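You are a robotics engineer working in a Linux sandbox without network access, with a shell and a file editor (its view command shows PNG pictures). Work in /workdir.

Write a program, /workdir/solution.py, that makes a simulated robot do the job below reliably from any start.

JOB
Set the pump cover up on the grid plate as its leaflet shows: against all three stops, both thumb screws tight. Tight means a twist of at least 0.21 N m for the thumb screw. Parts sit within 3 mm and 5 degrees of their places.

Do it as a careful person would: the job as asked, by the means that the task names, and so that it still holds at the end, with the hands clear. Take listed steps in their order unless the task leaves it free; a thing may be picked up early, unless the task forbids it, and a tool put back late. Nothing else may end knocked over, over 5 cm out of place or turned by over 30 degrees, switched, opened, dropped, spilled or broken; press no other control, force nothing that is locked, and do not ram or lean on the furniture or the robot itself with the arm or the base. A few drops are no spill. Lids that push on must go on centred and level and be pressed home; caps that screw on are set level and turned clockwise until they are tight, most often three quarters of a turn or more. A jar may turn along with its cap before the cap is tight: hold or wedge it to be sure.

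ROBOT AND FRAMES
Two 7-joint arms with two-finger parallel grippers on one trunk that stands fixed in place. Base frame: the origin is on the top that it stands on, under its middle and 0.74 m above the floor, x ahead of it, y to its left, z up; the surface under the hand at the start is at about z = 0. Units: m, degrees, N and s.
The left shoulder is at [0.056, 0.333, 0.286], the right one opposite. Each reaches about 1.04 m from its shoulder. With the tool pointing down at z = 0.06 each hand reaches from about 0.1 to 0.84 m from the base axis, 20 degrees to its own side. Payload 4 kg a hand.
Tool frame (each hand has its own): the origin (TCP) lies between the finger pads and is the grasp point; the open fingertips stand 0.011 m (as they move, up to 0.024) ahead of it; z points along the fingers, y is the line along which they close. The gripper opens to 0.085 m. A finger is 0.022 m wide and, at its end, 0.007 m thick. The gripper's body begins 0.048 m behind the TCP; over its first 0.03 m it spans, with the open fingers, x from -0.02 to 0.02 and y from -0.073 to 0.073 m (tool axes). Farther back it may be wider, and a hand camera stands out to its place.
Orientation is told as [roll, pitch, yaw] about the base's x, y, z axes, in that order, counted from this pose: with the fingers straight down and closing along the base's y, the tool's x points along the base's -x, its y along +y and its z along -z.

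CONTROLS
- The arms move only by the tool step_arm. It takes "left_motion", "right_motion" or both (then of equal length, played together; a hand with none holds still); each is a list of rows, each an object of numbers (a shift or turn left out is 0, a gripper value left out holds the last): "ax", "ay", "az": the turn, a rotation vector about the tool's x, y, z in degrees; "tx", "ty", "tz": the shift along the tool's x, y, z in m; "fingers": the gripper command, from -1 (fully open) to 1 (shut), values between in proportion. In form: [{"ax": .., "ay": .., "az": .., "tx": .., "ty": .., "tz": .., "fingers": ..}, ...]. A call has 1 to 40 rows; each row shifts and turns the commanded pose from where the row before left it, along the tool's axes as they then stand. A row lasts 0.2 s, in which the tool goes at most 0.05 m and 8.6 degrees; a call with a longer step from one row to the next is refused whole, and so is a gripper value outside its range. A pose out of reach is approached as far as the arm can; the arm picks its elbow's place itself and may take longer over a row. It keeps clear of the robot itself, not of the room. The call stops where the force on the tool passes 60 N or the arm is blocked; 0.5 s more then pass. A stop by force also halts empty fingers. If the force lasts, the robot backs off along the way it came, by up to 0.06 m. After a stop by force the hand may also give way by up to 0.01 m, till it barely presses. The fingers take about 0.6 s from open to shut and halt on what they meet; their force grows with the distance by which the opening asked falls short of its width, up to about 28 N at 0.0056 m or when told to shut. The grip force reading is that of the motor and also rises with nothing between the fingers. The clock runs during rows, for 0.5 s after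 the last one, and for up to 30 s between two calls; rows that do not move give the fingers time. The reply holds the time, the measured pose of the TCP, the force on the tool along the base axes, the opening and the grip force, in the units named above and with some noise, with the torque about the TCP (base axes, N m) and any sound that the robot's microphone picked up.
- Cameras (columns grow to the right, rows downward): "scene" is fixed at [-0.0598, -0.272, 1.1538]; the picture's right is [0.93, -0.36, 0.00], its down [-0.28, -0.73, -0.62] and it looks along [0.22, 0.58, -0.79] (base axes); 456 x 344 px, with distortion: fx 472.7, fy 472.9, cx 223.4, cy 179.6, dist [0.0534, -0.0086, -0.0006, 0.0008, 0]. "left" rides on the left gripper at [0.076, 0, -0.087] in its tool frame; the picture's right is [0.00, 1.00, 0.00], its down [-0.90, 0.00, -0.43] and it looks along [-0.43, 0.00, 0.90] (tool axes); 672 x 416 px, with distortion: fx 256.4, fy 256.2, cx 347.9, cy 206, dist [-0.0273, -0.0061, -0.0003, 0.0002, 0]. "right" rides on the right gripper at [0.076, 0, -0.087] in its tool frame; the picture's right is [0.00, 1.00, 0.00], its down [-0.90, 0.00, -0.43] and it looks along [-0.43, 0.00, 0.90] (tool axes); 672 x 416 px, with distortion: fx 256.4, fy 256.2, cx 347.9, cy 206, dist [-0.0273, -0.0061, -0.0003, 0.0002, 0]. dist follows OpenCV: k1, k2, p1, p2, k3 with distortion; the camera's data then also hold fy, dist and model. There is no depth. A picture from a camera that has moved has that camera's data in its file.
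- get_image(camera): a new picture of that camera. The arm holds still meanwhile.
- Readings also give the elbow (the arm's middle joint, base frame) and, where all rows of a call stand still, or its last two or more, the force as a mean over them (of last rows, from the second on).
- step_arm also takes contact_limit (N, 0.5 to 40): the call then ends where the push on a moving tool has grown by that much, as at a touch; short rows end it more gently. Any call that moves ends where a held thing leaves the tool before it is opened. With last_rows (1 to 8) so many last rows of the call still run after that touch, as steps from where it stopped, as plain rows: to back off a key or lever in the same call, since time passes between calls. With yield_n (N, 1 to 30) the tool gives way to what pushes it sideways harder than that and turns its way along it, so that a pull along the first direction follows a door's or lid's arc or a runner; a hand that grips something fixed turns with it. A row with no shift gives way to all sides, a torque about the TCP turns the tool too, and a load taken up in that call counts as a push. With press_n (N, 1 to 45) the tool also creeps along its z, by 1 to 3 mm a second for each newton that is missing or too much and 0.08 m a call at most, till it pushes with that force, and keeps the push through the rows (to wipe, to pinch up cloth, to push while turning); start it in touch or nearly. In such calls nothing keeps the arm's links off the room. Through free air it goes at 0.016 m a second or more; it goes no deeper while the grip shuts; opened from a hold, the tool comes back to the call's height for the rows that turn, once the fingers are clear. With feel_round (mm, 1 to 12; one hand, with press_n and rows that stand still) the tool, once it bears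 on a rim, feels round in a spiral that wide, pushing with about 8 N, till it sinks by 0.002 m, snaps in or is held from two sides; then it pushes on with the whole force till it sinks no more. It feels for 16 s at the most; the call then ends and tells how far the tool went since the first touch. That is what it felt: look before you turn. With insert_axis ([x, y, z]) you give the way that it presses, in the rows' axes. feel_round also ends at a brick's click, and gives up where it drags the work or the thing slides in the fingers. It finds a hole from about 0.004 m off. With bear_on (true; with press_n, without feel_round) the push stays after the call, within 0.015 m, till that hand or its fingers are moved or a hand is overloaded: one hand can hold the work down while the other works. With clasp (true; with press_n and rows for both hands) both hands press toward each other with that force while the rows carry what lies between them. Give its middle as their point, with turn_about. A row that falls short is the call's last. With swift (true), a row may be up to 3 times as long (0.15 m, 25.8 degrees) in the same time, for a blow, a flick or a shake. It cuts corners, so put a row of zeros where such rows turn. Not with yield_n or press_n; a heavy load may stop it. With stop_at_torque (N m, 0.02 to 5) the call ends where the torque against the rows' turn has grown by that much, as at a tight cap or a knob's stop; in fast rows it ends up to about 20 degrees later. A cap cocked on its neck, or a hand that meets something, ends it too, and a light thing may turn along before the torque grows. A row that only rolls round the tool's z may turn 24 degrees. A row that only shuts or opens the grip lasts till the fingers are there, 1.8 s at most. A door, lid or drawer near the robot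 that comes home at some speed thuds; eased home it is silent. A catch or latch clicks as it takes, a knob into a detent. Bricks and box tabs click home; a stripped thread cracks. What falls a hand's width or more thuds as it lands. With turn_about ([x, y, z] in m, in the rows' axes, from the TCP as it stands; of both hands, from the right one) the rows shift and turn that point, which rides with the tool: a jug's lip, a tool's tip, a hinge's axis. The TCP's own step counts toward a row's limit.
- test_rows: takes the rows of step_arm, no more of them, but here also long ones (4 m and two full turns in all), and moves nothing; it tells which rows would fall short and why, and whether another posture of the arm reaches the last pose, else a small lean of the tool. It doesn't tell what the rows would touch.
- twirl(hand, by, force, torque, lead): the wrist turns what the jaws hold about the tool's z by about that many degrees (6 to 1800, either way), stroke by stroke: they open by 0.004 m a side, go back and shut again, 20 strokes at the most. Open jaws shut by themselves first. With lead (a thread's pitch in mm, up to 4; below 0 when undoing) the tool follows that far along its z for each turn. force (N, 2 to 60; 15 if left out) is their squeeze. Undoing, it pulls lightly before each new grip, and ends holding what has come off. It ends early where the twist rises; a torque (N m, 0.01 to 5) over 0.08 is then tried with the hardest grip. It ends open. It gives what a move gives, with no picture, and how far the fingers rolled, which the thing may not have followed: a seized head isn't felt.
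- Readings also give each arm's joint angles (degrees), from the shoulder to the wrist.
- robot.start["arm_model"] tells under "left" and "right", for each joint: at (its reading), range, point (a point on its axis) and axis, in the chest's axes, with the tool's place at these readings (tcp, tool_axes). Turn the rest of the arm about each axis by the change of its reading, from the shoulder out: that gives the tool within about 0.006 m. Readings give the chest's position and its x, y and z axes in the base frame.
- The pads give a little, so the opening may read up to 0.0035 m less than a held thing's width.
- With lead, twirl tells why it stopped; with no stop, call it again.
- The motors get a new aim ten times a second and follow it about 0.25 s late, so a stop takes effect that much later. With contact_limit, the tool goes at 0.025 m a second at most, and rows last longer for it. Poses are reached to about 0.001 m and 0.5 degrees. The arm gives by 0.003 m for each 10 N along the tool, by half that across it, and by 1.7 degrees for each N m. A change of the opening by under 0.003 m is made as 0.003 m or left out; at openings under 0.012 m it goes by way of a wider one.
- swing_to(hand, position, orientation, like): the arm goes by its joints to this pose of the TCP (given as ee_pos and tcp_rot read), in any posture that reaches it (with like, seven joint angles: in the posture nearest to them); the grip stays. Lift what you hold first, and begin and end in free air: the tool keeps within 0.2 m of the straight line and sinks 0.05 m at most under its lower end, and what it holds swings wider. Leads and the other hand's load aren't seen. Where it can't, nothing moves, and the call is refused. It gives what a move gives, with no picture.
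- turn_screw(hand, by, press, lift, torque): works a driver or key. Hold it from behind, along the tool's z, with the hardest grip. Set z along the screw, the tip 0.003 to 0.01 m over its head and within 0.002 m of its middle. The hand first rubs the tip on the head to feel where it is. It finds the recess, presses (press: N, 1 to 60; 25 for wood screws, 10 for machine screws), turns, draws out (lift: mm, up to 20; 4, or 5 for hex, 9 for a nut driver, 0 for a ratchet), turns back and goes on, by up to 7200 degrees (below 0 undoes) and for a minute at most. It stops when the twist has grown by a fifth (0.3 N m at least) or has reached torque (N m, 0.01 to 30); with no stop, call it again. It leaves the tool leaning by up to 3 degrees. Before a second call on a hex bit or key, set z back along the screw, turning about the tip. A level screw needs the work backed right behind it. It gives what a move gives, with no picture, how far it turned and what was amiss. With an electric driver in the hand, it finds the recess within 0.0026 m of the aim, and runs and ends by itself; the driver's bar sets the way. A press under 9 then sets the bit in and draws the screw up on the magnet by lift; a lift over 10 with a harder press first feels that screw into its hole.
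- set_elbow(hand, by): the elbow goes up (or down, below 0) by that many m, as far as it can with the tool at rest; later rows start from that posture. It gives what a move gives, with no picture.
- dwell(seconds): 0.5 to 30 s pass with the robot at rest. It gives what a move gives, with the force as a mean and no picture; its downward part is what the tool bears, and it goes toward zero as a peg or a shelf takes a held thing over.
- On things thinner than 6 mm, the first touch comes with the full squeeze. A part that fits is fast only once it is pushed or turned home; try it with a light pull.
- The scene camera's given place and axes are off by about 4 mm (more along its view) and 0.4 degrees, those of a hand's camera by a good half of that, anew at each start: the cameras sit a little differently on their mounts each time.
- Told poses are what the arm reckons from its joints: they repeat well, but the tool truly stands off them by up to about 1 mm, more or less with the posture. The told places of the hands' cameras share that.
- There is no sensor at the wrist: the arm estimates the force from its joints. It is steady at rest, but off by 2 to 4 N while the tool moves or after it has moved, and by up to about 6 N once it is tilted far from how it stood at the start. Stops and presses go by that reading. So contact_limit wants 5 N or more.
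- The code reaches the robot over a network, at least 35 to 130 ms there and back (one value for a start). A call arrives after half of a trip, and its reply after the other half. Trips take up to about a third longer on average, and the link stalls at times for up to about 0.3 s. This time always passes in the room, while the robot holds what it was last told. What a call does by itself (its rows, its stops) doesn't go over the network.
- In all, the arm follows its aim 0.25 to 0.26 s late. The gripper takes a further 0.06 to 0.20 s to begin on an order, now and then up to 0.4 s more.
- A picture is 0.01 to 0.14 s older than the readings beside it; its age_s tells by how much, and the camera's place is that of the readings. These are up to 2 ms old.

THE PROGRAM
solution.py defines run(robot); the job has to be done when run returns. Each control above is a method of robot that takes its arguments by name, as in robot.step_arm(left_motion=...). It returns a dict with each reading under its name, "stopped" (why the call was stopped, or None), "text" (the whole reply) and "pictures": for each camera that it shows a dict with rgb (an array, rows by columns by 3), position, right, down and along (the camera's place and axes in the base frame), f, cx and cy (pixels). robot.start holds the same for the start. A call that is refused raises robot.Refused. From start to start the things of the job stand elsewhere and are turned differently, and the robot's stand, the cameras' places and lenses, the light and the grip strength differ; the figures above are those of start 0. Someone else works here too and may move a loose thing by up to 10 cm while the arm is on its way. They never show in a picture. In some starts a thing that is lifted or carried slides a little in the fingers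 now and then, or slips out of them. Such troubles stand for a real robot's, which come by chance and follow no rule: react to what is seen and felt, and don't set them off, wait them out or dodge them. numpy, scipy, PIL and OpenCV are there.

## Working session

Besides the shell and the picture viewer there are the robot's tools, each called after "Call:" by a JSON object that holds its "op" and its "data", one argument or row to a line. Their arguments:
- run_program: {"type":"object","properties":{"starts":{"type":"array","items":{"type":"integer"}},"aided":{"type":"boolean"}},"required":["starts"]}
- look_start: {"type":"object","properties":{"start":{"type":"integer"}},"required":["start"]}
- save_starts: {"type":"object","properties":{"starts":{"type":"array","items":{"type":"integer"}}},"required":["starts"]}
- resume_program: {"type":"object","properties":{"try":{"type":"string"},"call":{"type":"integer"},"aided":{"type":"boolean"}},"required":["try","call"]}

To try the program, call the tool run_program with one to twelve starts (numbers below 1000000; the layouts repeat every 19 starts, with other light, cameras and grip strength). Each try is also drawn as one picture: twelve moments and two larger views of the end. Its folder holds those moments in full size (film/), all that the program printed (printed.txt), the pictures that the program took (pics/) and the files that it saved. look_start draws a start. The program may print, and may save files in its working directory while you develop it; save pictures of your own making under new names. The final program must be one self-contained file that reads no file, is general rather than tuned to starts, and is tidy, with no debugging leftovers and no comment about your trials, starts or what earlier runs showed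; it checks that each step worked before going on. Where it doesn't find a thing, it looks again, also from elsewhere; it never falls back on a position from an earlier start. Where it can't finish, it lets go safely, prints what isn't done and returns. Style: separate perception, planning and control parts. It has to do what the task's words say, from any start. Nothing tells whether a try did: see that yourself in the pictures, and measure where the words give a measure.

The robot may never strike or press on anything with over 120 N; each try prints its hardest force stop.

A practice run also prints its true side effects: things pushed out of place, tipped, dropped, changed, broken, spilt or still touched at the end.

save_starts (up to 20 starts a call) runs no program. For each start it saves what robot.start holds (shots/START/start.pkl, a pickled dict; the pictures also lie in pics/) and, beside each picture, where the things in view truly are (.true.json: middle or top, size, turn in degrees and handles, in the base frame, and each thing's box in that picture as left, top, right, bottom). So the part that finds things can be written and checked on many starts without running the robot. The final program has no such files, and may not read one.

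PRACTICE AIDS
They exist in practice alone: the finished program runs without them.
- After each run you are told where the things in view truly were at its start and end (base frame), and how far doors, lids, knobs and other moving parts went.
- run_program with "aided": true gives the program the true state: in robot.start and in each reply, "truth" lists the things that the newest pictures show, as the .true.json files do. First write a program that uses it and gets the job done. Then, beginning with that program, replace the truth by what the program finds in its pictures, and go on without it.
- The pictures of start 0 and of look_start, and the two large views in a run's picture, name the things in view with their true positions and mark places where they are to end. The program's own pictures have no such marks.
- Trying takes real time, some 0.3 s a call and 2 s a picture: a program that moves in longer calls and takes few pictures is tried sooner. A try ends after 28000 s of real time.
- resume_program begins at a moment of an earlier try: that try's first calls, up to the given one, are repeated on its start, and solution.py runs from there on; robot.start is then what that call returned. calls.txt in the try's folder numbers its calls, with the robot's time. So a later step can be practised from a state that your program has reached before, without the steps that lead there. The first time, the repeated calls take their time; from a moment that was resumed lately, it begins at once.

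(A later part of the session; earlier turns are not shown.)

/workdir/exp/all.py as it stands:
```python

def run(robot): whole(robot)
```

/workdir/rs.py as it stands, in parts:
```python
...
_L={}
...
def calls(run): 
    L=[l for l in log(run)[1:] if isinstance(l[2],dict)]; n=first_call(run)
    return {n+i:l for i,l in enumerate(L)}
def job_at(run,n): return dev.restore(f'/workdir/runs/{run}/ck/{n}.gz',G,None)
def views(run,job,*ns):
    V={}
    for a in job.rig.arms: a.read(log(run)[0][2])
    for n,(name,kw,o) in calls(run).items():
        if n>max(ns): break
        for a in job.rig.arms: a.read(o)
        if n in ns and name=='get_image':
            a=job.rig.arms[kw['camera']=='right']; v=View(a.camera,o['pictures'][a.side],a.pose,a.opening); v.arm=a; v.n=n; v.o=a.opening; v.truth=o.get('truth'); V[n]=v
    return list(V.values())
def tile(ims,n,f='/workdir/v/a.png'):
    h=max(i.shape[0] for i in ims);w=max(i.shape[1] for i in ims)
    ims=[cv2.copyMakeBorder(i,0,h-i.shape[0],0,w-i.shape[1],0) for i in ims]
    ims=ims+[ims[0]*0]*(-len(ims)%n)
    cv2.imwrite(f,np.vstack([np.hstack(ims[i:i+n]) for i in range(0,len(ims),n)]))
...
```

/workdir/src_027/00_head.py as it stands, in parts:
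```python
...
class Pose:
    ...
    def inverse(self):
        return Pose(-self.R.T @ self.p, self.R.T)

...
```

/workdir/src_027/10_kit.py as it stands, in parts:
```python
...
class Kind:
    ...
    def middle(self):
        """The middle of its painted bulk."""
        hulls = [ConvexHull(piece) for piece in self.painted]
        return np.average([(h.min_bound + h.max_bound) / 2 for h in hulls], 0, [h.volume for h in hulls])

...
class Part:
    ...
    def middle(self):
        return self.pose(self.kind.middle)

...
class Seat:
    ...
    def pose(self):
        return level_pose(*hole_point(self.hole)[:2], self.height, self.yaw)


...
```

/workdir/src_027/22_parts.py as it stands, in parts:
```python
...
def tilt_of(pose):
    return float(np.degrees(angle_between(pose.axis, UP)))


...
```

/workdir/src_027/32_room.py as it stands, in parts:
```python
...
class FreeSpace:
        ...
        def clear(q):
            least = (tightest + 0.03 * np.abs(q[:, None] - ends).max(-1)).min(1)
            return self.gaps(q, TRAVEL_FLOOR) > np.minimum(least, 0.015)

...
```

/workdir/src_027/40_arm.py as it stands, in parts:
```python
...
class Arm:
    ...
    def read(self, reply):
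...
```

```bash
cd /workdir && cat > t44.py <<'EOF'
from rs import *
ims=[]
for run,ns in (('026_start59',(98,103)),('026_start66',(77,82)),('027_start78',(100,105)),('027_start81',(62,67))):
    C=calls(run)
    for n in ns:
        o=C[n][2]; p=list(o['pictures'].values())[0]['rgb'][:,:,::-1].copy(); cv2.putText(p,f'{run} {n}',(5,20),0,.7,(255,0,255),2); ims.append(p)
    for n in range(ns[1]-2,ns[1]): print(run,n,C[n][2]['text'][:60].replace('\n',' '),'...',[l for l in C[n][2]['text'].split('\n') if 'heard' in l or 'grip_force' in l or 'stopp' in l])
tile(ims,2)
EOF
python3 t44.py
```

```text
026_start59 101 time: 242.6 left_ee_pos: [0.2986, 0.7526, 0.0448] left_tcp_r ... ['left_grip_force: 0.0', 'right_grip_force: 0.2']
026_start59 102 time: 243.8 left_ee_pos: [0.2996, 0.752, 0.0449] left_tcp_ro ... ['left_grip_force: 16.5', 'right_grip_force: 0.0']
026_start66 80 time: 201.7 left_ee_pos: [0.1456, 0.4309, 0.044] left_tcp_ro ... ['left_grip_force: 0.0', 'right_grip_force: 0.0']
026_start66 81 time: 202.9 left_ee_pos: [0.1457, 0.4309, 0.044] left_tcp_ro ... ['left_grip_force: 29.1', 'right_grip_force: 0.0']
027_start78 103 time: 247.7 left_ee_pos: [0.2991, 0.7537, 0.0435] left_tcp_r ... ['left_grip_force: 0.1', 'right_grip_force: 0.0']
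027_start78 104 time: 248.9 left_ee_pos: [0.2992, 0.7537, 0.0434] left_tcp_r ... ['left_grip_force: 28.5', 'right_grip_force: 0.0']
027_start81 65 time: 185.2 left_ee_pos: [0.42, 0.3135, 0.6804] left_tcp_rot ... ['left_grip_force: 0.0', 'right_grip_force: 0.0']
027_start81 66 time: 186.5 left_ee_pos: [0.42, 0.3135, 0.6804] left_tcp_rot ... ['left_grip_force: 0.1', 'right_grip_force: 19.1']
```

View /workdir/v/a.png

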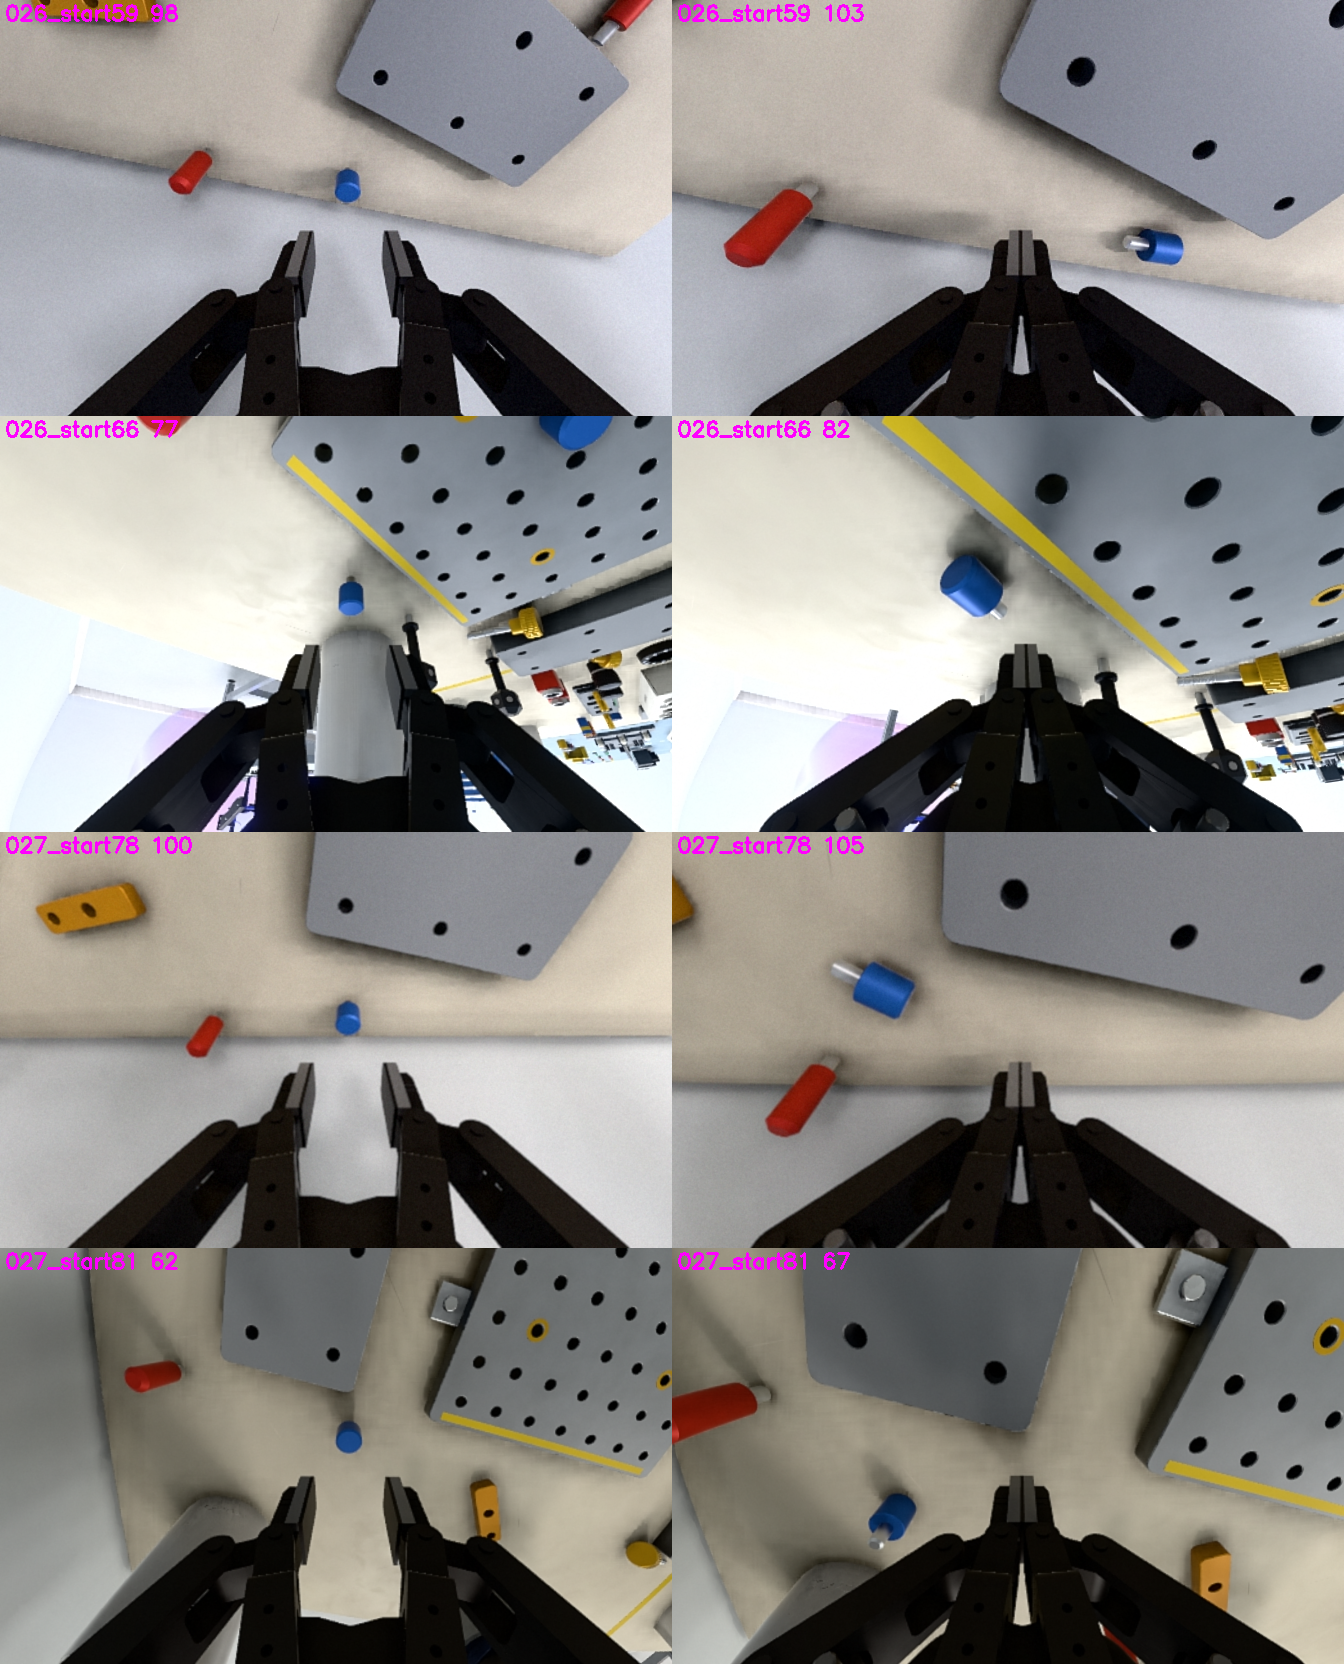

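```bash
cd /workdir && for p in "73:no clear way" "73:not in the fingers" "74:was not lifted" "78:was not lifted" "76:not in the fingers"; do s=${p%%:*}; echo "== $p"; grep -B12 "${p#*:}" runs/027_start$s/trace.txt | grep -v TEXT | cut -c1-215 | tail -11; done
```

```text
== 73:no clear way
  #213 swing r t455     -> [477.4, 143.9, 149.1] [23.5, -23.6, -18.5] F[0.0, -2.0, -1.0] o15.6
  #213 swing_to REFUSED it found no way there; nothing moved
  #213 swing_to REFUSED it found no way there; nothing moved
  #213 swing_to REFUSED it found no way there; nothing moved
  #213 swing_to REFUSED it found no way there; nothing moved
  #214 swing r t458     -> [491.2, 161.1, 154.5] [34.2, -14.6, -25.7] F[-0.0, -3.0, -1.0] o15.6
  #214 swing_to REFUSED it found no way there; nothing moved
  #214 swing_to REFUSED it found no way there; nothing moved
  #214 swing_to REFUSED it found no way there; nothing moved
  #214 swing_to REFUSED it found no way there; nothing moved
PRINT Setback: there is no clear way for the right arm.
== 73:not in the fingers
[identify 0.4s] 0.93 T0 d[-0.5, -0.2, 1.3] r[0.0, -0.0, 13.2]
[sighted 2.5s] r heel post (0.014,-0.098) T0 -> (3, 0) w18 lean -0/0 gap 6.2/8.0 cost 1.7
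  #295 step_ r t628 1 [0.0, 0.0, 0.0] [0.29]  -> [215.8, 56.2, 122.7] [0.0, 0.1, 60.0] F[-1.0, -3.0, 1.0] o30.4
  #296 step_ r t629 1 [0.5, 0.3, -1.3]   -> [215.9, 55.6, 124.1] [0.0, 0.1, 60.0] F[-1.0, -3.0, 1.0] o30.4
  #297 step_ r t636 28 [0.0, -0.0, 80.0]  {'contact_limit': 7.0} -> [215.7, 55.9, 44.5] [0.0, 0.1, 60.0] F[1.0, -2.0, 1.0] o30.4
  #298 step_ r t637 1 [0.0, 0.0, 0.0] [1.0]  -> [215.7, 55.9, 44.3] [-0.1, 0.1, 60.0] F[1.0, -2.0, 1.0] o17.9
  #299 img right
[in_hand 0.1s] NONE
  #300 step_ r t638 1 [0.0, 0.0, 0.0] [0.29]  -> [215.7, 55.9, 44.3] [-0.1, 0.1, 60.0] F[1.0, -1.0, 1.0] o30.4
  #301 step_ r t640 6 [0.0, 0.0, -80.0]   -> [215.3, 55.9, 124.3] [0.0, 0.0, 60.0] F[2.0, -2.0, -0.0] o30.4
PRINT Setback: the heel post is not in the fingers as it should be.
== 74:was not lifted
[sighted 3.0s] r strap (-0.139,0.140) T0 -> (2, 0) w20 lean -0/0 gap 8.0/7.8 cost 2.2
  #341 step_ r t668 1 [0.0, 0.0, 0.0] [0.15]  -> [453.1, 210.9, 107.2] [-0.3, 0.3, -179.8] F[1.0, -0.0, 0.0] o35.9
  #342 step_ r t668 1 [-0.6, 0.7, 0.2]   -> [453.1, 210.3, 107.4] [0.1, 0.2, 179.6] F[1.0, -1.0, -0.0] o35.9
  #343 step_ r t675 28 [-0.0, -0.0, 80.0]  {'contact_limit': 7.0} -> [452.1, 210.3, 26.3] [0.2, 0.2, 179.7] F[2.0, -1.0, 1.0] o35.9
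  #344 step_ r t676 1 [0.0, 0.0, 0.0] [1.0]  -> [452.0, 210.3, 26.3] [0.2, 0.2, 179.7] F[2.0, -1.0, 1.0] o20.0
  #345 img right
[in_hand 0.1s] d[-0.0, 0.2, 0.0] r[0.0, 0.1, 0.1] like 0.95 agree 0.83
  #346 step_ r t678 9 [0.0, 0.0, -30.0]  {'contact_limit': 16.0} -> [452.5, 210.7, 51.4] [0.2, 0.2, 179.7] F[1.0, 2.0, -1.0] o0.0 STOP stopped in row 7 (right hand): the held thing left the tool; the commanded pose 
  #347 step_ r t679 1 [0.0, 0.0, 0.0] [0.15]  -> [452.6, 210.7, 51.5] [0.2, 0.2, 179.7] F[1.0, 1.0, -0.0] o35.9
  #348 step_ r t680 6 [-0.0, 0.0, -80.0]   -> [451.8, 210.8, 130.7] [0.1, 0.2, 179.7] F[2.0, -2.0, 1.0] o35.9
PRINT Setback: a strap was not lifted.
== 78:was not lifted
[sighted 3.9s] l thumb screw (-0.158,0.139) T80 -> (2, 0) w28 lean 20/-60 gap 8.0/8.0 cost 3.6
  #484 step_ l t983 1 [0.0, 0.0, 0.0] [-0.04]  -> [484.3, 559.3, 104.9] [-0.1, 20.2, -30.8] F[1.0, -1.0, 2.0] o44.4
  #485 step_ l t984 1 [-2.0, -0.5, -1.5]   -> [486.4, 557.6, 106.1] [0.0, 20.2, -31.3] F[0.0, -0.0, 2.0] o44.4
  #486 step_ l t990 28 [0.0, 0.0, 80.0]  {'contact_limit': 7.0} -> [462.8, 571.3, 30.4] [0.0, 20.2, -31.3] F[1.0, -1.0, 1.0] o44.4
  #487 step_ l t991 1 [0.0, 0.0, 0.0] [1.0]  -> [463.1, 571.7, 30.4] [0.0, 20.2, -31.3] F[2.0, -1.0, 2.0] o27.9
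  #488 img left
[in_hand 0.1s] d[-0.2, 0.1, -0.1] r[-0.0, 0.1, 0.1] like 1.06 agree 0.72
  #489 step_ l t993 9 [10.3, -0.0, -28.2]  {'contact_limit': 16.0} -> [462.8, 572.1, 60.9] [0.0, 20.1, -31.3] F[2.0, -0.0, 3.0] o0.0 STOP stopped in row 9 (left hand): the held thing left the tool; the commanded pos
  #490 step_ l t994 1 [0.0, 0.0, 0.0] [-0.04]  -> [462.9, 572.1, 60.9] [0.0, 20.2, -31.3] F[2.0, -0.0, 3.0] o44.0
  #491 step_ l t996 6 [0.0, 0.0, -80.0]   -> [486.4, 557.6, 136.5] [0.1, 20.1, -31.3] F[2.0, 0.0, 1.0] o44.0
PRINT Setback: a thumb screw was not lifted.
== 76:not in the fingers
[identify 0.8s] 0.95 T0 d[0.7, -2.9, -0.6] r[0.0, -0.0, -7.6]
[sighted 2.4s] l thumb screw (0.266,-0.014) T0 -> (-2, 0) w28 lean 0/0 gap 8.0/8.0 cost 2.1
  #362 step_ l t746 1 [0.0, 0.0, 0.0] [-0.04]  -> [297.8, 206.6, 164.7] [0.1, 0.1, -105.0] F[-2.0, -2.0, -2.0] o44.0
  #363 step_ l t746 1 [-2.6, 1.4, 0.6]   -> [298.3, 203.9, 163.5] [0.1, 0.1, -105.0] F[-2.0, -0.0, -2.0] o44.0
  #364 step_ l t752 27 [0.0, -0.0, 80.0]  {'contact_limit': 7.0} -> [298.9, 203.7, 84.0] [0.1, 0.0, -105.0] F[-0.0, -1.0, 0.0] o44.0
  #365 step_ l t754 1 [0.0, 0.0, 0.0] [1.0]  -> [298.7, 203.7, 84.0] [0.0, 0.0, -105.0] F[-1.0, -0.0, 1.0] o27.9
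  #366 img left
[in_hand 0.1s] NONE
  #367 step_ l t755 1 [0.0, 0.0, 0.0] [-0.04]  -> [298.7, 203.7, 83.9] [0.0, 0.0, -105.0] F[-0.0, -0.0, 0.0] o43.7
  #368 step_ l t757 6 [0.0, 0.0, -80.0]   -> [298.5, 203.8, 164.1] [0.2, 0.0, -105.0] F[-1.0, -0.0, -3.0] o43.7
PRINT Setback: the thumb screw is not in the fingers as it should be.
```

```bash
cd /workdir && sed -n 140,300p src/22_parts.py
```

```text
    offsets, strength = find_edges(view, kind.paint, line, reach)
    return float((ramp(strength, 0.2, 0.6) * (np.abs(offsets) < reach + 0.5))[line.bare == bare].mean())


def likeness(kind, pose, view):
    """The area over which a view's paints suit the part, less that where they don't: in square
    metres, and as a share of the part's painted area."""
    height = pose.inverse()(view.pose.p)[2]
    shapes = [(piece, 2) for piece in kind.bare]
    for piece in kind.painted:
        end = near_end(kind, piece, pose, view)
        shapes += [(piece, 1)] if end is None else [(piece, 4), (end, 1)]
    shapes.sort(key=lambda shape: -abs(shape[0][:, 2].mean() - height))
    shapes += [(lathe((z, r), at=(x, y), sides=12), 3) for x, y, z, r in kind.holes]
    figures = [view.pixels(pose(piece)) for piece, _ in shapes]
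    spread = np.concatenate(figures)
    low, high = (np.clip(edge, 0, view.lens.shape[::-1]).astype(int) for edge in (spread.min(0), spread.max(0) + 2))
    if (high <= low).any():
        return 0.0, 0.0
    window = np.s_[low[1]:high[1], low[0]:high[0]]
    canvas = np.zeros_like(view.free[window])
    for figure, (_, value) in zip(figures, shapes):
        cv2.fillConvexPoly(canvas, cv2.convexHull(((figure - low) * 8).astype(np.int32)), value, shift=3)
    canvas *= view.free[window]
    paint, bench = view.paints[kind.paint][window] / 255, view.paints["bench"][window] / 255
    canvas[(canvas == 4) & (paint > 0.5)] = 1
    core = cv2.erode((canvas == 1).astype(np.uint8), np.ones((3, 3), np.uint8), borderValue=0) > 0
    area = ((2 * paint - 1)[core].sum() + (0.4 - 1.4 * paint - 0.8 * bench)[canvas == 2].sum()
            + 2 * (1 - 2 * paint)[canvas == 3].sum())
    return area / view.scale(pose(kind.middle)) ** 2, min(area / (core.sum() + 5), 1.2)


def most_of(values):
    """The mean of the better two thirds, which allows for some views being blocked."""
    values = sorted(value for value in values if value is not None)
    return float(np.mean(values[len(values) // 3:])) if values else 0.0


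def agreement(kind, pose, views, **options):
    return most_of(support(kind, pose, view, **options) for view in views)


def filling(kind, pose, views):
    return most_of(likeness(kind, pose, view)[1] for view in views)


def around(point, span=0.03):
    return point + [(span, 0, 0), (-span, 0, 0), (0, span, 0), (0, -span, 0), (0, 0, 0.03)]


def best_views(views, point, count):
    """Views that show a point from near by and from different sides."""
    worth = {view: view.sees(around(point)).mean() ** 3 * ramp(unit(view.pose.p - point)[2], 0.2, 0.5)
             / np.linalg.norm(view.pose.p - point) for view in views if view.sees(point)}
    chosen = []
    while worth and len(chosen) < count:
        chosen.append(max(worth, key=worth.get))
        del worth[chosen[-1]]
        for view in worth:
            worth[view] *= 0.4 + 0.6 * ramp(angle_between(view.pose.p - point, chosen[-1].pose.p - point), 0, 0.6)
    return chosen


def centred(kind, point, R):
    return Pose(point - R @ kind.middle, R)


def tilt_of(pose):
    return float(np.degrees(angle_between(pose.axis, UP)))


def resting_tilts(kind):
    """The tilts at which a part rests on a level face, each with how far a fit may be off it."""
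    if kind.flat:
        return [(0.0, 7)] + [(90.0, 7)] * (kind is STRAP)
    return [(0.0, 6), (kind.lying, 4)] + [(180.0, 6)] * (kind is not POST)


def oddness(kind, pose):
    """How unlikely it is for a part to be at rest in this pose."""
    tilt, lowest = tilt_of(pose), pose(kind.corners)[:, 2].min()
    if tilt < 12 and not kind.flat:
        astray = max(-lowest, lowest - 0.024, 0)
    else:
        astray = min(abs(lowest - level) + 0.002 * (level > 0) for level in (0, PLATE_TOP, .02, .024, .036, .044))
    leaning = tilt > 0.5 if kind.flat else all(abs(tilt - resting) > 0.5 for resting, _ in resting_tilts(kind))
    teetering = not kind.flat and min(tilt, 180 - tilt) < 25
    return leaning * (0.12 + 0.1 * teetering) + max(astray - 0.0015, 0) / 0.025


def merit(kind, pose, views):
    """How well a pose explains the views."""
    worth = 0.6 * agreement(kind, pose, views) + 0.4 * filling(kind, pose, views) - oddness(kind, pose)
    if kind.bare and tilt_of(pose) > 45:
        worth += (0.6 if kind is SCREW else 0.2) * (agreement(kind, pose, views, bare=True) - 0.6)
    return worth


def level_across(pose):
    return unit(np.cross(UP, pose.axis) + [1e-9, 0, 0])


def tilted(kind, pose, tilt):
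    return centred(kind, pose(kind.middle), rotation(level_across(pose) * np.radians(tilt - tilt_of(pose))) @ pose.R)


def fit_resting(kind, pose, views, tilt, reaches):
    """The best pose at a given tilt."""
    across = level_across(pose)
    frame = np.column_stack([across, np.cross(UP, across), UP])
    turns = [1e-4, 0.3 if kind is TOWER and 45 < tilt < 135 else 1e-4, 0.4]
    return fit(kind, tilted(kind, pose, tilt), views, reaches, [.01, .01, .01, *turns], frame)


def refine(kind, pose, views, reaches=FINE):
    """The best pose near a rough one; it is level where the part seems to rest on something level."""
    if kind is TOWER:
        pose = max((fit(kind, Pose(pose.p, pose.R @ turn_about(2, spin)), views, reaches)
                    for spin in np.radians([0, 20, 40])), key=lambda spun: agreement(kind, spun, views))
    starts = [pose]
    if kind is SCREW and 45 < tilt_of(pose) < 135:
        starts += [tilted(kind, pose, tilt_of(pose) + change) for change in (-18, -9, 9, 18)]
    free = max((fit(kind, start, views, reaches) for start in starts), key=lambda p: merit(kind, p, views))
    tilt, leeway = min(resting_tilts(kind), key=lambda pair: abs(pair[0] - tilt_of(free)))
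    fits = [fit_resting(kind, start, views, tilt, FINE) for start in (free, pose)]
    fits += [free] * (abs(tilt_of(free) - tilt) > leeway / 2)
    return max(fits, key=lambda candidate: merit(kind, candidate, views))


def right_way_round(kind, pose, views):
    """Of a part whose paint looks alike from both ends, the pose that the rest of it bears out."""
    if kind not in (REST, STOP, POST, STRAP):
        return pose
    swapped = centred(kind, pose(kind.middle), pose.R @ turn_about(2 if kind.flat else 1, np.pi))
    return max(pose, refine(kind, swapped, views), key=lambda candidate: merit(kind, candidate, views))


# ======================================================================================
# Perception: finding the parts
# ======================================================================================

BENCH_LOW, BENCH_HIGH = np.array([LEFT_WALL, FRONT_EDGE, -PLATE_TOP]), np.array([TAPE + 0.1, BACK_WALL, 0.08])
SURE = 0.5


class Votes:
    """For the cells of a box over the bench, which share of the views show each paint there."""
    CELL = 0.004

    def __init__(self, views, plate, low=BENCH_LOW, high=BENCH_HIGH):
        low, high = np.maximum(low, BENCH_LOW), np.minimum(high, BENCH_HIGH)
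        ticks = [np.arange(a + self.CELL / 2, b, self.CELL) for a, b in zip(low, high)]
        self.plate, self.cells = plate, plate(np.stack(np.meshgrid(*ticks, indexing="ij"), -1))
        flat = self.cells.reshape(-1, 3)
        counts = np.zeros((len(PAINTS), len(flat)), np.uint8)
        open_air = np.flatnonzero(room_heights(plate, self.cells[:, :, :1]) < self.cells[..., 2] + 0.025)
        for view, some in itertools.product(views, batches(open_air, 50000)):
            near = some[((flat[some] - view.pose.p) ** 2).sum(1) < 0.6 ** 2]
            near = near[~behind_leaflet(plate, flat[near], view.pose.p)]
            counts[sample(view.labels, view.pixels(flat[near]), cv2.INTER_NEAREST), near] += 1
        self.counts = counts.reshape((-1,) + self.cells.shape[:3])
```

```bash
cd /workdir && grep -B1 "in_hand.*NONE" runs/02[4-7]_*/trace.txt | grep img | sed 's/runs.//; s/.trace.txt-//' ; cat dev.py | head -90
```

```text
024_start51  #351 img left
024_start53  #402 img right
024_start54  #262 img right
026_start58  #490 img left
026_start58  #496 img left
026_start59  #298 img left
026_start59  #304 img left
026_start64  #366 img left
026_start67  #563 img right
027_start69  #128 img left
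027_start69  #133 img left
027_start72  #357 img right
027_start73  #299 img right
027_start76  #366 img left
import pickle, copy, glob, time as _time
import numpy as np
class Logged:
    def __init__(s, robot):
        s.r=robot; s.Refused=robot.Refused; s.start=robot.start; s.f=open('log.pkl','wb'); s.n=0
        s.put('start',{},robot.start,True)
    def put(s,name,kw,o,keep=False):
        if isinstance(o,dict):
            o=dict(o)
            if not keep: o['pictures']={k:{a:b for a,b in v.items() if a!='rgb'} for k,v in o.get('pictures',{}).items()}
            if 'truth' in o: s.truth=o['truth']
        pickle.dump((name,kw,o),s.f); s.f.flush()
    def __getattr__(s,name):
        def f(**kw):
            try: o=getattr(s.r,name)(**kw)
            except s.Refused as e:
                s.put(name,kw,str(e)); raise
            s.n+=1
            s.put(name,kw,o); return o
        return f
def load(run,rgb=True):
    import cv2
    L=[];f=open(run+'/log.pkl','rb')
    while True:
        try: L.append(pickle.load(f))
        except EOFError: break
    files=[p for p in sorted(glob.glob(run+'/pics/*.png'),key=lambda p:int(p.split('/')[-1].split('_')[0]))]
    n=sum(len(o['pictures']) for _,_,o in L[1:] if isinstance(o,dict))
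    files=files[len(files)-n:]
    for name,kw,o in L[1:]:
        if isinstance(o,dict):
            for k,v in o['pictures'].items():
                v['file']=files.pop(0); assert k in v['file']
                if rgb: v['rgb']=cv2.imread(v['file'])[:,:,::-1].copy()
    return L
class Replay:
    class Refused(Exception): pass
    class End(BaseException): pass
    def __init__(s,run,stop=None):
        s.L=load(run); s.start=s.L[0][2]; s.n=0; s.stop=stop or len(s.L)-1
    def __getattr__(s,name):
        def f(**kw):
            if s.n>=s.stop: raise s.End('end of log')
            s.n+=1; n,k,o=s.L[s.n]
            if n!=name: raise s.End(f'diverged at {s.n}: {name} vs {n}')
            if isinstance(o,str): raise s.Refused(o)
            return o
        return f

# ---- tracing and checkpoints
import io,sys,os,functools,traceback
def trace(*a):
    with open('trace.txt','a') as f: print(*a,file=f)
def fmt(name,kw,o,last):
    if isinstance(o,str): return f'{name} REFUSED {o[:150]}'
    if name=='get_image': return 'img '+kw['camera']
    side='left' if 'left_motion' in kw or kw.get('hand')=='left' else 'right'
    rows=kw.get(side+'_motion',[]); opt={k:(np.round(v,2).tolist() if not isinstance(v,str) else v) for k,v in kw.items() if not k.endswith('motion') and k not in('position','orientation','like','hand')}
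    d=np.array([[r.get(k,0) for k in('tx','ty','tz')] for r in rows]).sum(0)*1e3 if rows else ''
    g=[round(r['fingers'],2) for r in rows if 'fingers' in r]
    r=lambda k,n,f=1: np.round(np.array(o[side+'_'+k])*f,n).tolist()
    return f"{name[:5]} {side[0]} t{o['time']:.0f} {len(rows) or ''} {np.round(d,1).tolist() if rows else ''} {g or ''} {opt or ''} -> {r('ee_pos',1,1e3)} {r('tcp_rot',1)} F{r('ft_force',0)} o{r('opening',1,1e3)}"+(f" STOP {o['stopped']}" if o['stopped'] else '')
class Traced(Logged):
    def put(s,name,kw,o,keep=False):
        Logged.put(s,name,kw,o,keep)
        if name!='start': trace(f'  #{s.n}',fmt(name,kw,o,None))
        if isinstance(o,dict) and name!='start' and ('leant' in o.get('text','') or 'thud' in o.get('text','') or 'crack' in o.get('text','')):
            import re; trace('NOTE',s.n,[x for x in o['text'].split('\n') if 'leant' in x or 'thud' in x or 'crack' in x])
        if isinstance(o,dict) and (name in('twirl','turn_screw') or 'feel_round' in kw or 'press_n' in kw): trace('     TEXT',o['text'].split('time:')[0][:500].replace('\n',' '),'|',o['text'][-250:].replace('\n',' '))
def dumps(obj,G,robot=None):
    ids={id(v):k for k,v in G.items() if type(v).__name__=='Kind' or isinstance(v,type) and v.__module__==G['__name__']}
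    ids.update({id(v):('HOLDERS',i) for i,v in enumerate(G['HOLDERS'])}); ids.update({id(v):('LEAFLET',i) for i,v in enumerate(G['LEAFLET'])})
    if robot is not None: ids[id(robot)]='@robot'
    class P(pickle.Pickler):
        def persistent_id(s,o): return ids.get(id(o))
    b=io.BytesIO(); P(b,protocol=2).dump(obj); return b.getvalue()
def loads(data,G,robot=None):
    class U(pickle.Unpickler):
        def persistent_load(s,k): return robot if k=='@robot' else G[k[0]][k[1]] if isinstance(k,tuple) else G[k]
    return U(io.BytesIO(data)).load()
def checkpoint(job,G,label):
    import gzip
    robot=job.rig.robot; os.makedirs('ck',exist_ok=True)
    for a in job.rig.arms: a.camera.masks={}
    with gzip.open(f'ck/{robot.n}.gz','wb',compresslevel=1) as f: f.write(dumps(job,G,robot))
    trace(f'== CK {robot.n} {label}')
def restore(path,G,robot=None):
    import gzip
    return loads(gzip.open(path).read(),G,robot)
def describe(m,b,G):
```

```bash
cd /workdir && sed -n 365,446p src/22_parts.py; cat > t45.py <<'EOF'
from rs import *
ims=[]
for run,n in (('024_start51',351),('024_start53',402),('024_start54',262),('026_start58',490),('026_start59',298),('026_start64',366),('026_start67',563),('027_start69',128),('027_start72',357),('027_start73',299),('027_start76',366)):
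    o=calls(run)[n][2]; p=list(o['pictures'].values())[0]['rgb'][120:340,220:480,::-1]; p=cv2.resize(p,None,fx=1.3,fy=1.3); cv2.putText(p,f'{run} {n}',(5,20),0,.6,(255,0,255),2); ims.append(p); rs_L=sys.modules['rs']._L.clear()
tile(ims,4)
EOF
python3 t45.py
```

```text
def identify(kind, point, views, blocks, expected=()):
    """The best pose for a part of this kind near a point, and how well it explains the views."""
    def worth(pose):
        return merit(kind, pose, views) - 3 * buried(kind, pose, blocks)

    views = best_views(views, point, 4)
    if len(views) < 2:
        return None, 0.0
    rough = sorted((pose for pose in guesses(kind, point) if buried(kind, pose, blocks) < 0.15 or kind.flat),
                   key=lambda pose: -most_of(likeness(kind, pose, view)[0] for view in views))
    if filling(kind, rough[0], views) < 0.05:
        return None, 0.0
    sorts = [pose.yaw // (np.pi / 2) if kind is COVER else round(tilt_of(pose)) for pose in rough]
    rough = [pose for i, pose in enumerate(rough) if sorts[:i].count(sorts[i]) < 3]
    poses = [fit_resting(kind, pose, views, tilt_of(pose), COARSE) for pose in rough]
    poses = sorted((pose for pose in poses if agreement(kind, pose, views) > 0.35), key=worth)
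    poses = poses[-2:] + [pose for pose in poses[:-2] if kind is STRAP and tilt_of(pose) < 1][-1:]
    poses = [right_way_round(kind, refine(kind, pose, views, COARSE[2:] + FINE[1:]), views)
             for pose in [*poses, *expected]]
    return max(((grounded(kind, pose), worth(pose)) for pose in poses), key=lambda pair: pair[1], default=(None, 0.0))


def find_parts(kind, votes, views, blocks, known):
    """The parts of a kind that the views show, apart from known ones, each with its merit."""
    taken, found = [part for part in known if part.kind is kind], []
    for point in votes.blobs(kind):
        if not any(part.covers(point, 0.003) for part in taken):
            in_sight = [view for view in views if not behind_leaflet(votes.plate, point, view.pose.p)]
            pose, sureness = identify(kind, point, in_sight, blocks)
            if sureness > SURE and not any(part.covers(pose(kind.middle), 0.002) for part in taken):
                taken.append(Part(kind, pose))
                found.append((sureness, taken[-1]))
    return found


def between_pads(kind, held):
    """A part's pose in the tool frame once the pads have centred it and laid it along themselves."""
    if kind is STRAP:
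        normal = held.R[:, np.abs(held.R[1]).argmax()]
        R = rotation(np.cross(normal, [0, np.sign(normal[1]), 0])) @ held.R
        return centred(kind, held(kind.middle) * [1, 0, 1], R)
    along = held.axis
    if abs(along[1]) > 0.7:
        return held
    R = rotation(np.cross(along, unit(along * [1, 0, 1]))) @ held.R
    nearest = held.p - along * (held.p @ along) if kind is not COVER else held.p
    return Pose(nearest * [1, 0, 1] + R @ held.R.T @ (held.p - nearest), R)


def in_hand(kind, held, view, downs):
    """A held part's pose in the tool frame, or None if the view does not show it there. One view
    can't tell depth, so the part is only taken to have slid in one of the ways that were down while
    it was carried. A flat part, whose outline tells more, may also have swung between the pads."""
    def fitted(shift, swing, spread, frame=np.eye(3)):
        start = view.tool * Pose(shift, turn_about(1, swing)) * held
        pose = fit(kind, start, [view], COARSE[2:] + FINE, spread, view.tool.R @ frame)
        moved = np.linalg.norm(pose(kind.middle) - (view.tool * held)(kind.middle))
        borne_out = (support(kind, pose, view) or 0.0) + 0.5 * likeness(kind, pose, view)[1]
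        return borne_out - 10 * moved - 0.1 * bool(swing), pose

    view = view if kind is TOWER else view.with_free(np.ones_like(view.free))
    across = np.array([0.0, 1.0, 0.0])
    fits = [] if len(downs) else [fitted(np.zeros(3), 0.0, HELD_FAST)]
    for down in (unit(down * [1, 0, 1]) for down in downs):
        frame = np.column_stack([np.cross(across, down), across, down])
        fits += [fitted(by * down, 0.0, SLIDING, frame) for by in np.arange(0, 0.015, 0.0035)]
        if kind.flat and max(worth for worth, _ in fits) < 1.0:
            fits += [fitted(by * down, swing, SWINGING, frame)
                     for by in (0, 0.005) for swing in np.radians([-30, -18, -6, 6, 18, 30])]
    worth, pose = max(fits, key=lambda pair: pair[0])
    return view.tool.inverse() * pose if worth > 0.3 else None


def still_there(kind, pose, views):
    """The pose of a part that is thought to be about here, or None if the views don't bear that out."""
    spins = np.radians([0, -20, 20] if kind is TOWER else [0])
    fits = [fit(kind, Pose(pose.p, pose.R @ turn_about(2, spin)), views, COARSE[1:] + FINE + FINE[1:], SET_DOWN)
            for spin in spins]
    pose = max(fits, key=lambda fitted: agreement(kind, fitted, views))
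    return pose if filling(kind, pose, views) + agreement(kind, pose, views) > 0.8 else None
```

View /workdir/v/a.png

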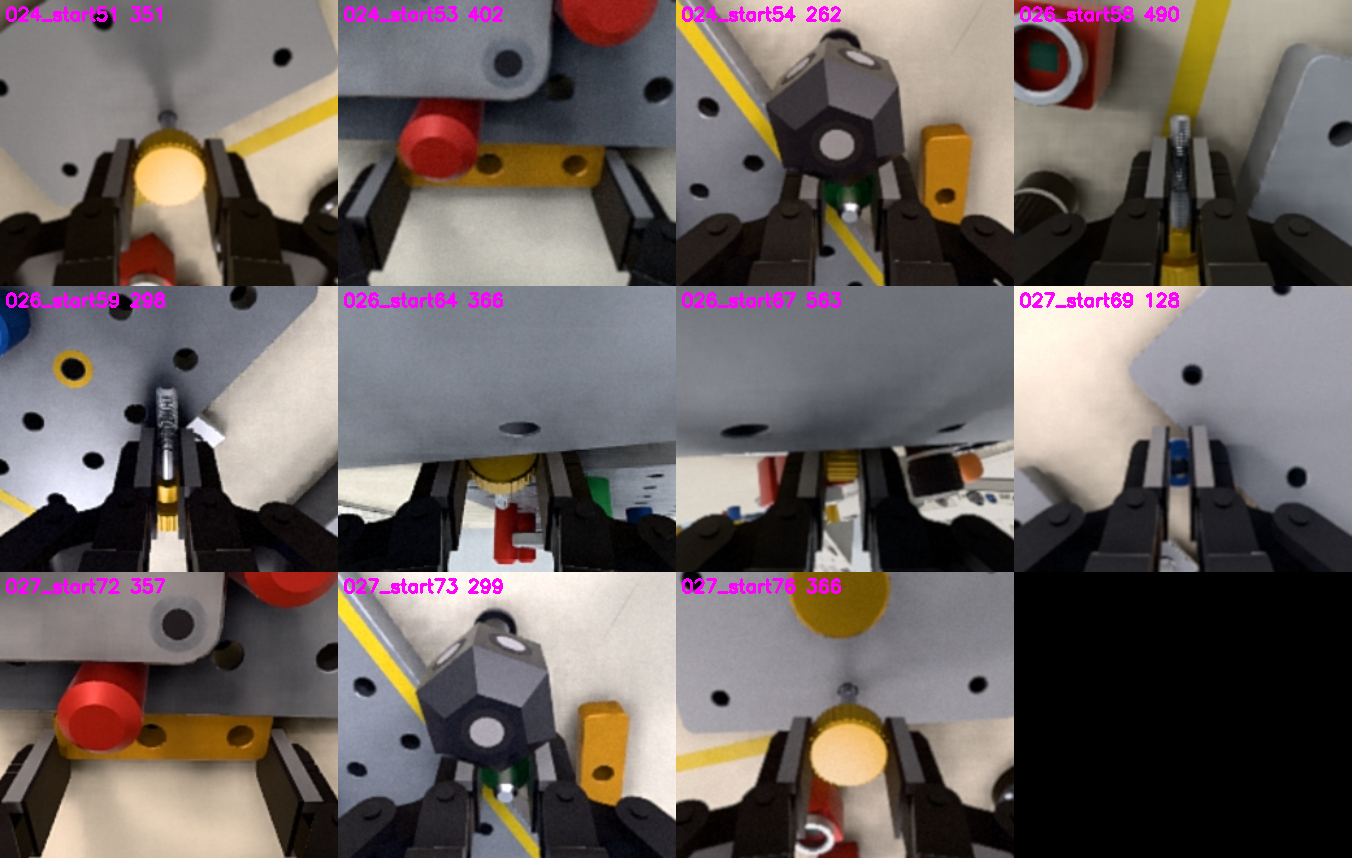

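```bash
cd /workdir && cat t21.py; head -5 t34.py t36.py t9.py | cut -c1-200; cat layouts.txt; cat > t46.py <<'EOF'
from rs import *
import collections
D=collections.defaultdict(list)
for run in open('layouts.txt').read().split():
    ck=min(int(x[:-3]) for x in os.listdir(f'runs/{run}/ck')); job=job_at(run,ck); b=job.bench
    print(run,(b.plate.p[:2]*1e3).round(),[((b.plate.inverse()(h.pose.p)[:2]*1e3).round().astype(int).tolist(),round(np.degrees((b.plate.inverse()*h.pose).yaw))%180) for h in b.holders],len(b.parts))
    for p in b.parts: D[p.kind.name].append([*(b.plate.inverse()(p.middle)*1e3),tilt_of(p.pose),*(p.middle[:2]*1e3)])
for k,v in D.items():
    v=np.array(v); print(k,len(v),'u',np.percentile(v[:,0],[0,10,50,90,100]).round(),'v',np.percentile(v[:,1],[0,10,50,90,100]).round(),'lying',(v[:,3]>30).mean().round(2),'xmin',v[:,4].min().round())
EOF
python3 t46.py
```

```text
# quiet offline plan for first checkpoints: python t21.py RUN...
from t3 import *
import io,contextlib
from multiprocessing import Pool
def one(run):
    ck=min(int(x[:-3]) for x in os.listdir(f'runs/{run}/ck')); f=io.StringIO(); t=time.process_time()
    with contextlib.redirect_stdout(f):
        job=job_at(run,ck); simulate(job,True)
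        for seat in SCREW_SEATS:
            try: job.planner().upright_over(job.bench.plate(seat.pose(SCREW_GRIP_HEIGHT*UP)),np.radians(STROKE))
            except Setback as e: print('  SCREW',seat,e)
    return f'{run} {time.process_time()-t:.0f}s\n'+''.join(l+'\n' for l in f.getvalue().split('\n')[1:-1] if 'NO MOVE' in l or 'SCREW' in l or 'legs 0' in l or float(l.split('cost ')[1].split()[0])>6.5 or float(l.split('stray ')[1].split()[0])>.2)
for o in Pool(2).imap(one,sys.argv[1:]): print(o,end='',flush=True)
==> t34.py <==
from rs import *
run=sys.argv[1]; ck=int(sys.argv[2]); job=job_at(run,ck); b=job.bench
V=views(run,job,*[int(a) for a in sys.argv[4:]])
c=b.plate(np.array(eval(sys.argv[3])))
ps=[p for p in b.parts if np.linalg.norm(p.middle-c)<.1]

==> t36.py <==
# Monte Carlo of drops: python t36.py FIRST LAST
from rs import *
import pickle,io,contextlib
from multiprocessing import Pool
RUNS=open('layouts.txt').read().split()

==> t9.py <==
from rs import *
run,ck=sys.argv[1].split('/'); job=job_at(run,int(ck)); b=job.bench
print(G['_loose'](b)); seat=b.first_gap(); print(seat)
P=job.planner()
import functools
021_start38 020_start20 021_start40 020_start22 020_start23 019_start24 021_start44 021_start45 016_start27 021_start47 019_start29 021_start49 021_start50 019_start32 020_start33 016_start15 019_start16 019_start17 021_start56021_start38 [313. 470.] [([236, -9], 169), ([-224, 38], 3)] 15
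020_start20 [313.  70.] [([219, 10], 0), ([-220, 10], 0)] 15
021_start40 [313. 419.] [([243, -24], 8), ([-240, -80], 168)] 15
020_start22 [312.  70.] [([-221, 10], 0), ([220, 11], 0)] 15
020_start23 [312.  70.] [([-220, 10], 0), ([242, 37], 172)] 15
019_start24 [312.  70.] [([-220, 9], 0), ([254, -67], 5)] 15
021_start44 [313. 420.] [([-220, 10], 0), ([222, 24], 179)] 15
021_start45 [313. 370.] [([220, 10], 0), ([-220, 9], 0)] 15
016_start27 [313.  70.] [([-220, 9], 0), ([230, 14], 178)] 15
021_start47 [263. 420.] [([-236, 29], 7), ([220, 10], 0)] 15
019_start29 [313.  70.] [([-220, -46], 0), ([242, -32], 170)] 15
021_start49 [263. 120.] [([220, 10], 0), ([-220, 10], 0)] 14
021_start50 [313. 370.] [([254, -35], 0), ([-221, 9], 0)] 15
019_start32 [213.  70.] [([218, 16], 1), ([-220, 9], 0)] 15
020_start33 [313.  70.] [([-221, 10], 0), ([201, 33], 0)] 15
016_start15 [312.  70.] [([221, 11], 0), ([-220, 10], 0)] 15
019_start16 [313.  70.] [([238, 84], 7), ([-219, 10], 0)] 15
019_start17 [312.  70.] [([240, -47], 164), ([-223, 1], 179)] 15
021_start56 [214.  70.] [([-219, 10], 0), ([231, -112], 168)] 15
rest 56 u [-339. -318. -164.  -26.  127.] v [-238. -185.  -29.  164.  266.] lying 0.11 xmin -5.0
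stop 57 u [-347. -325. -153. -117.  -16.] v [-242. -189.  -13.  141.  203.] lying 0.12 xmin 38.0
heel post 38 u [-134.  -37.  171.  288.  320.] v [-204. -129.   10.  169.  207.] lying 0.08 xmin 109.0
cover 19 u [-79. -31.   1.  61.  83.] v [142. 143. 157. 165. 175.] lying 0.0 xmin 361.0
strap 38 u [-340. -282.  -40.  203.  262.] v [-212. -122.  155.  180.  185.] lying 0.03 xmin 100.0
thumb screw 38 u [ 86. 132. 206. 282. 311.] v [-182. -103.    4.   48.  102.] lying 0.61 xmin 108.0
tower 38 u [-154.   27.  138.  242.  324.] v [-246. -145.  -62.  157.  197.] lying 0.11 xmin 67.0
```

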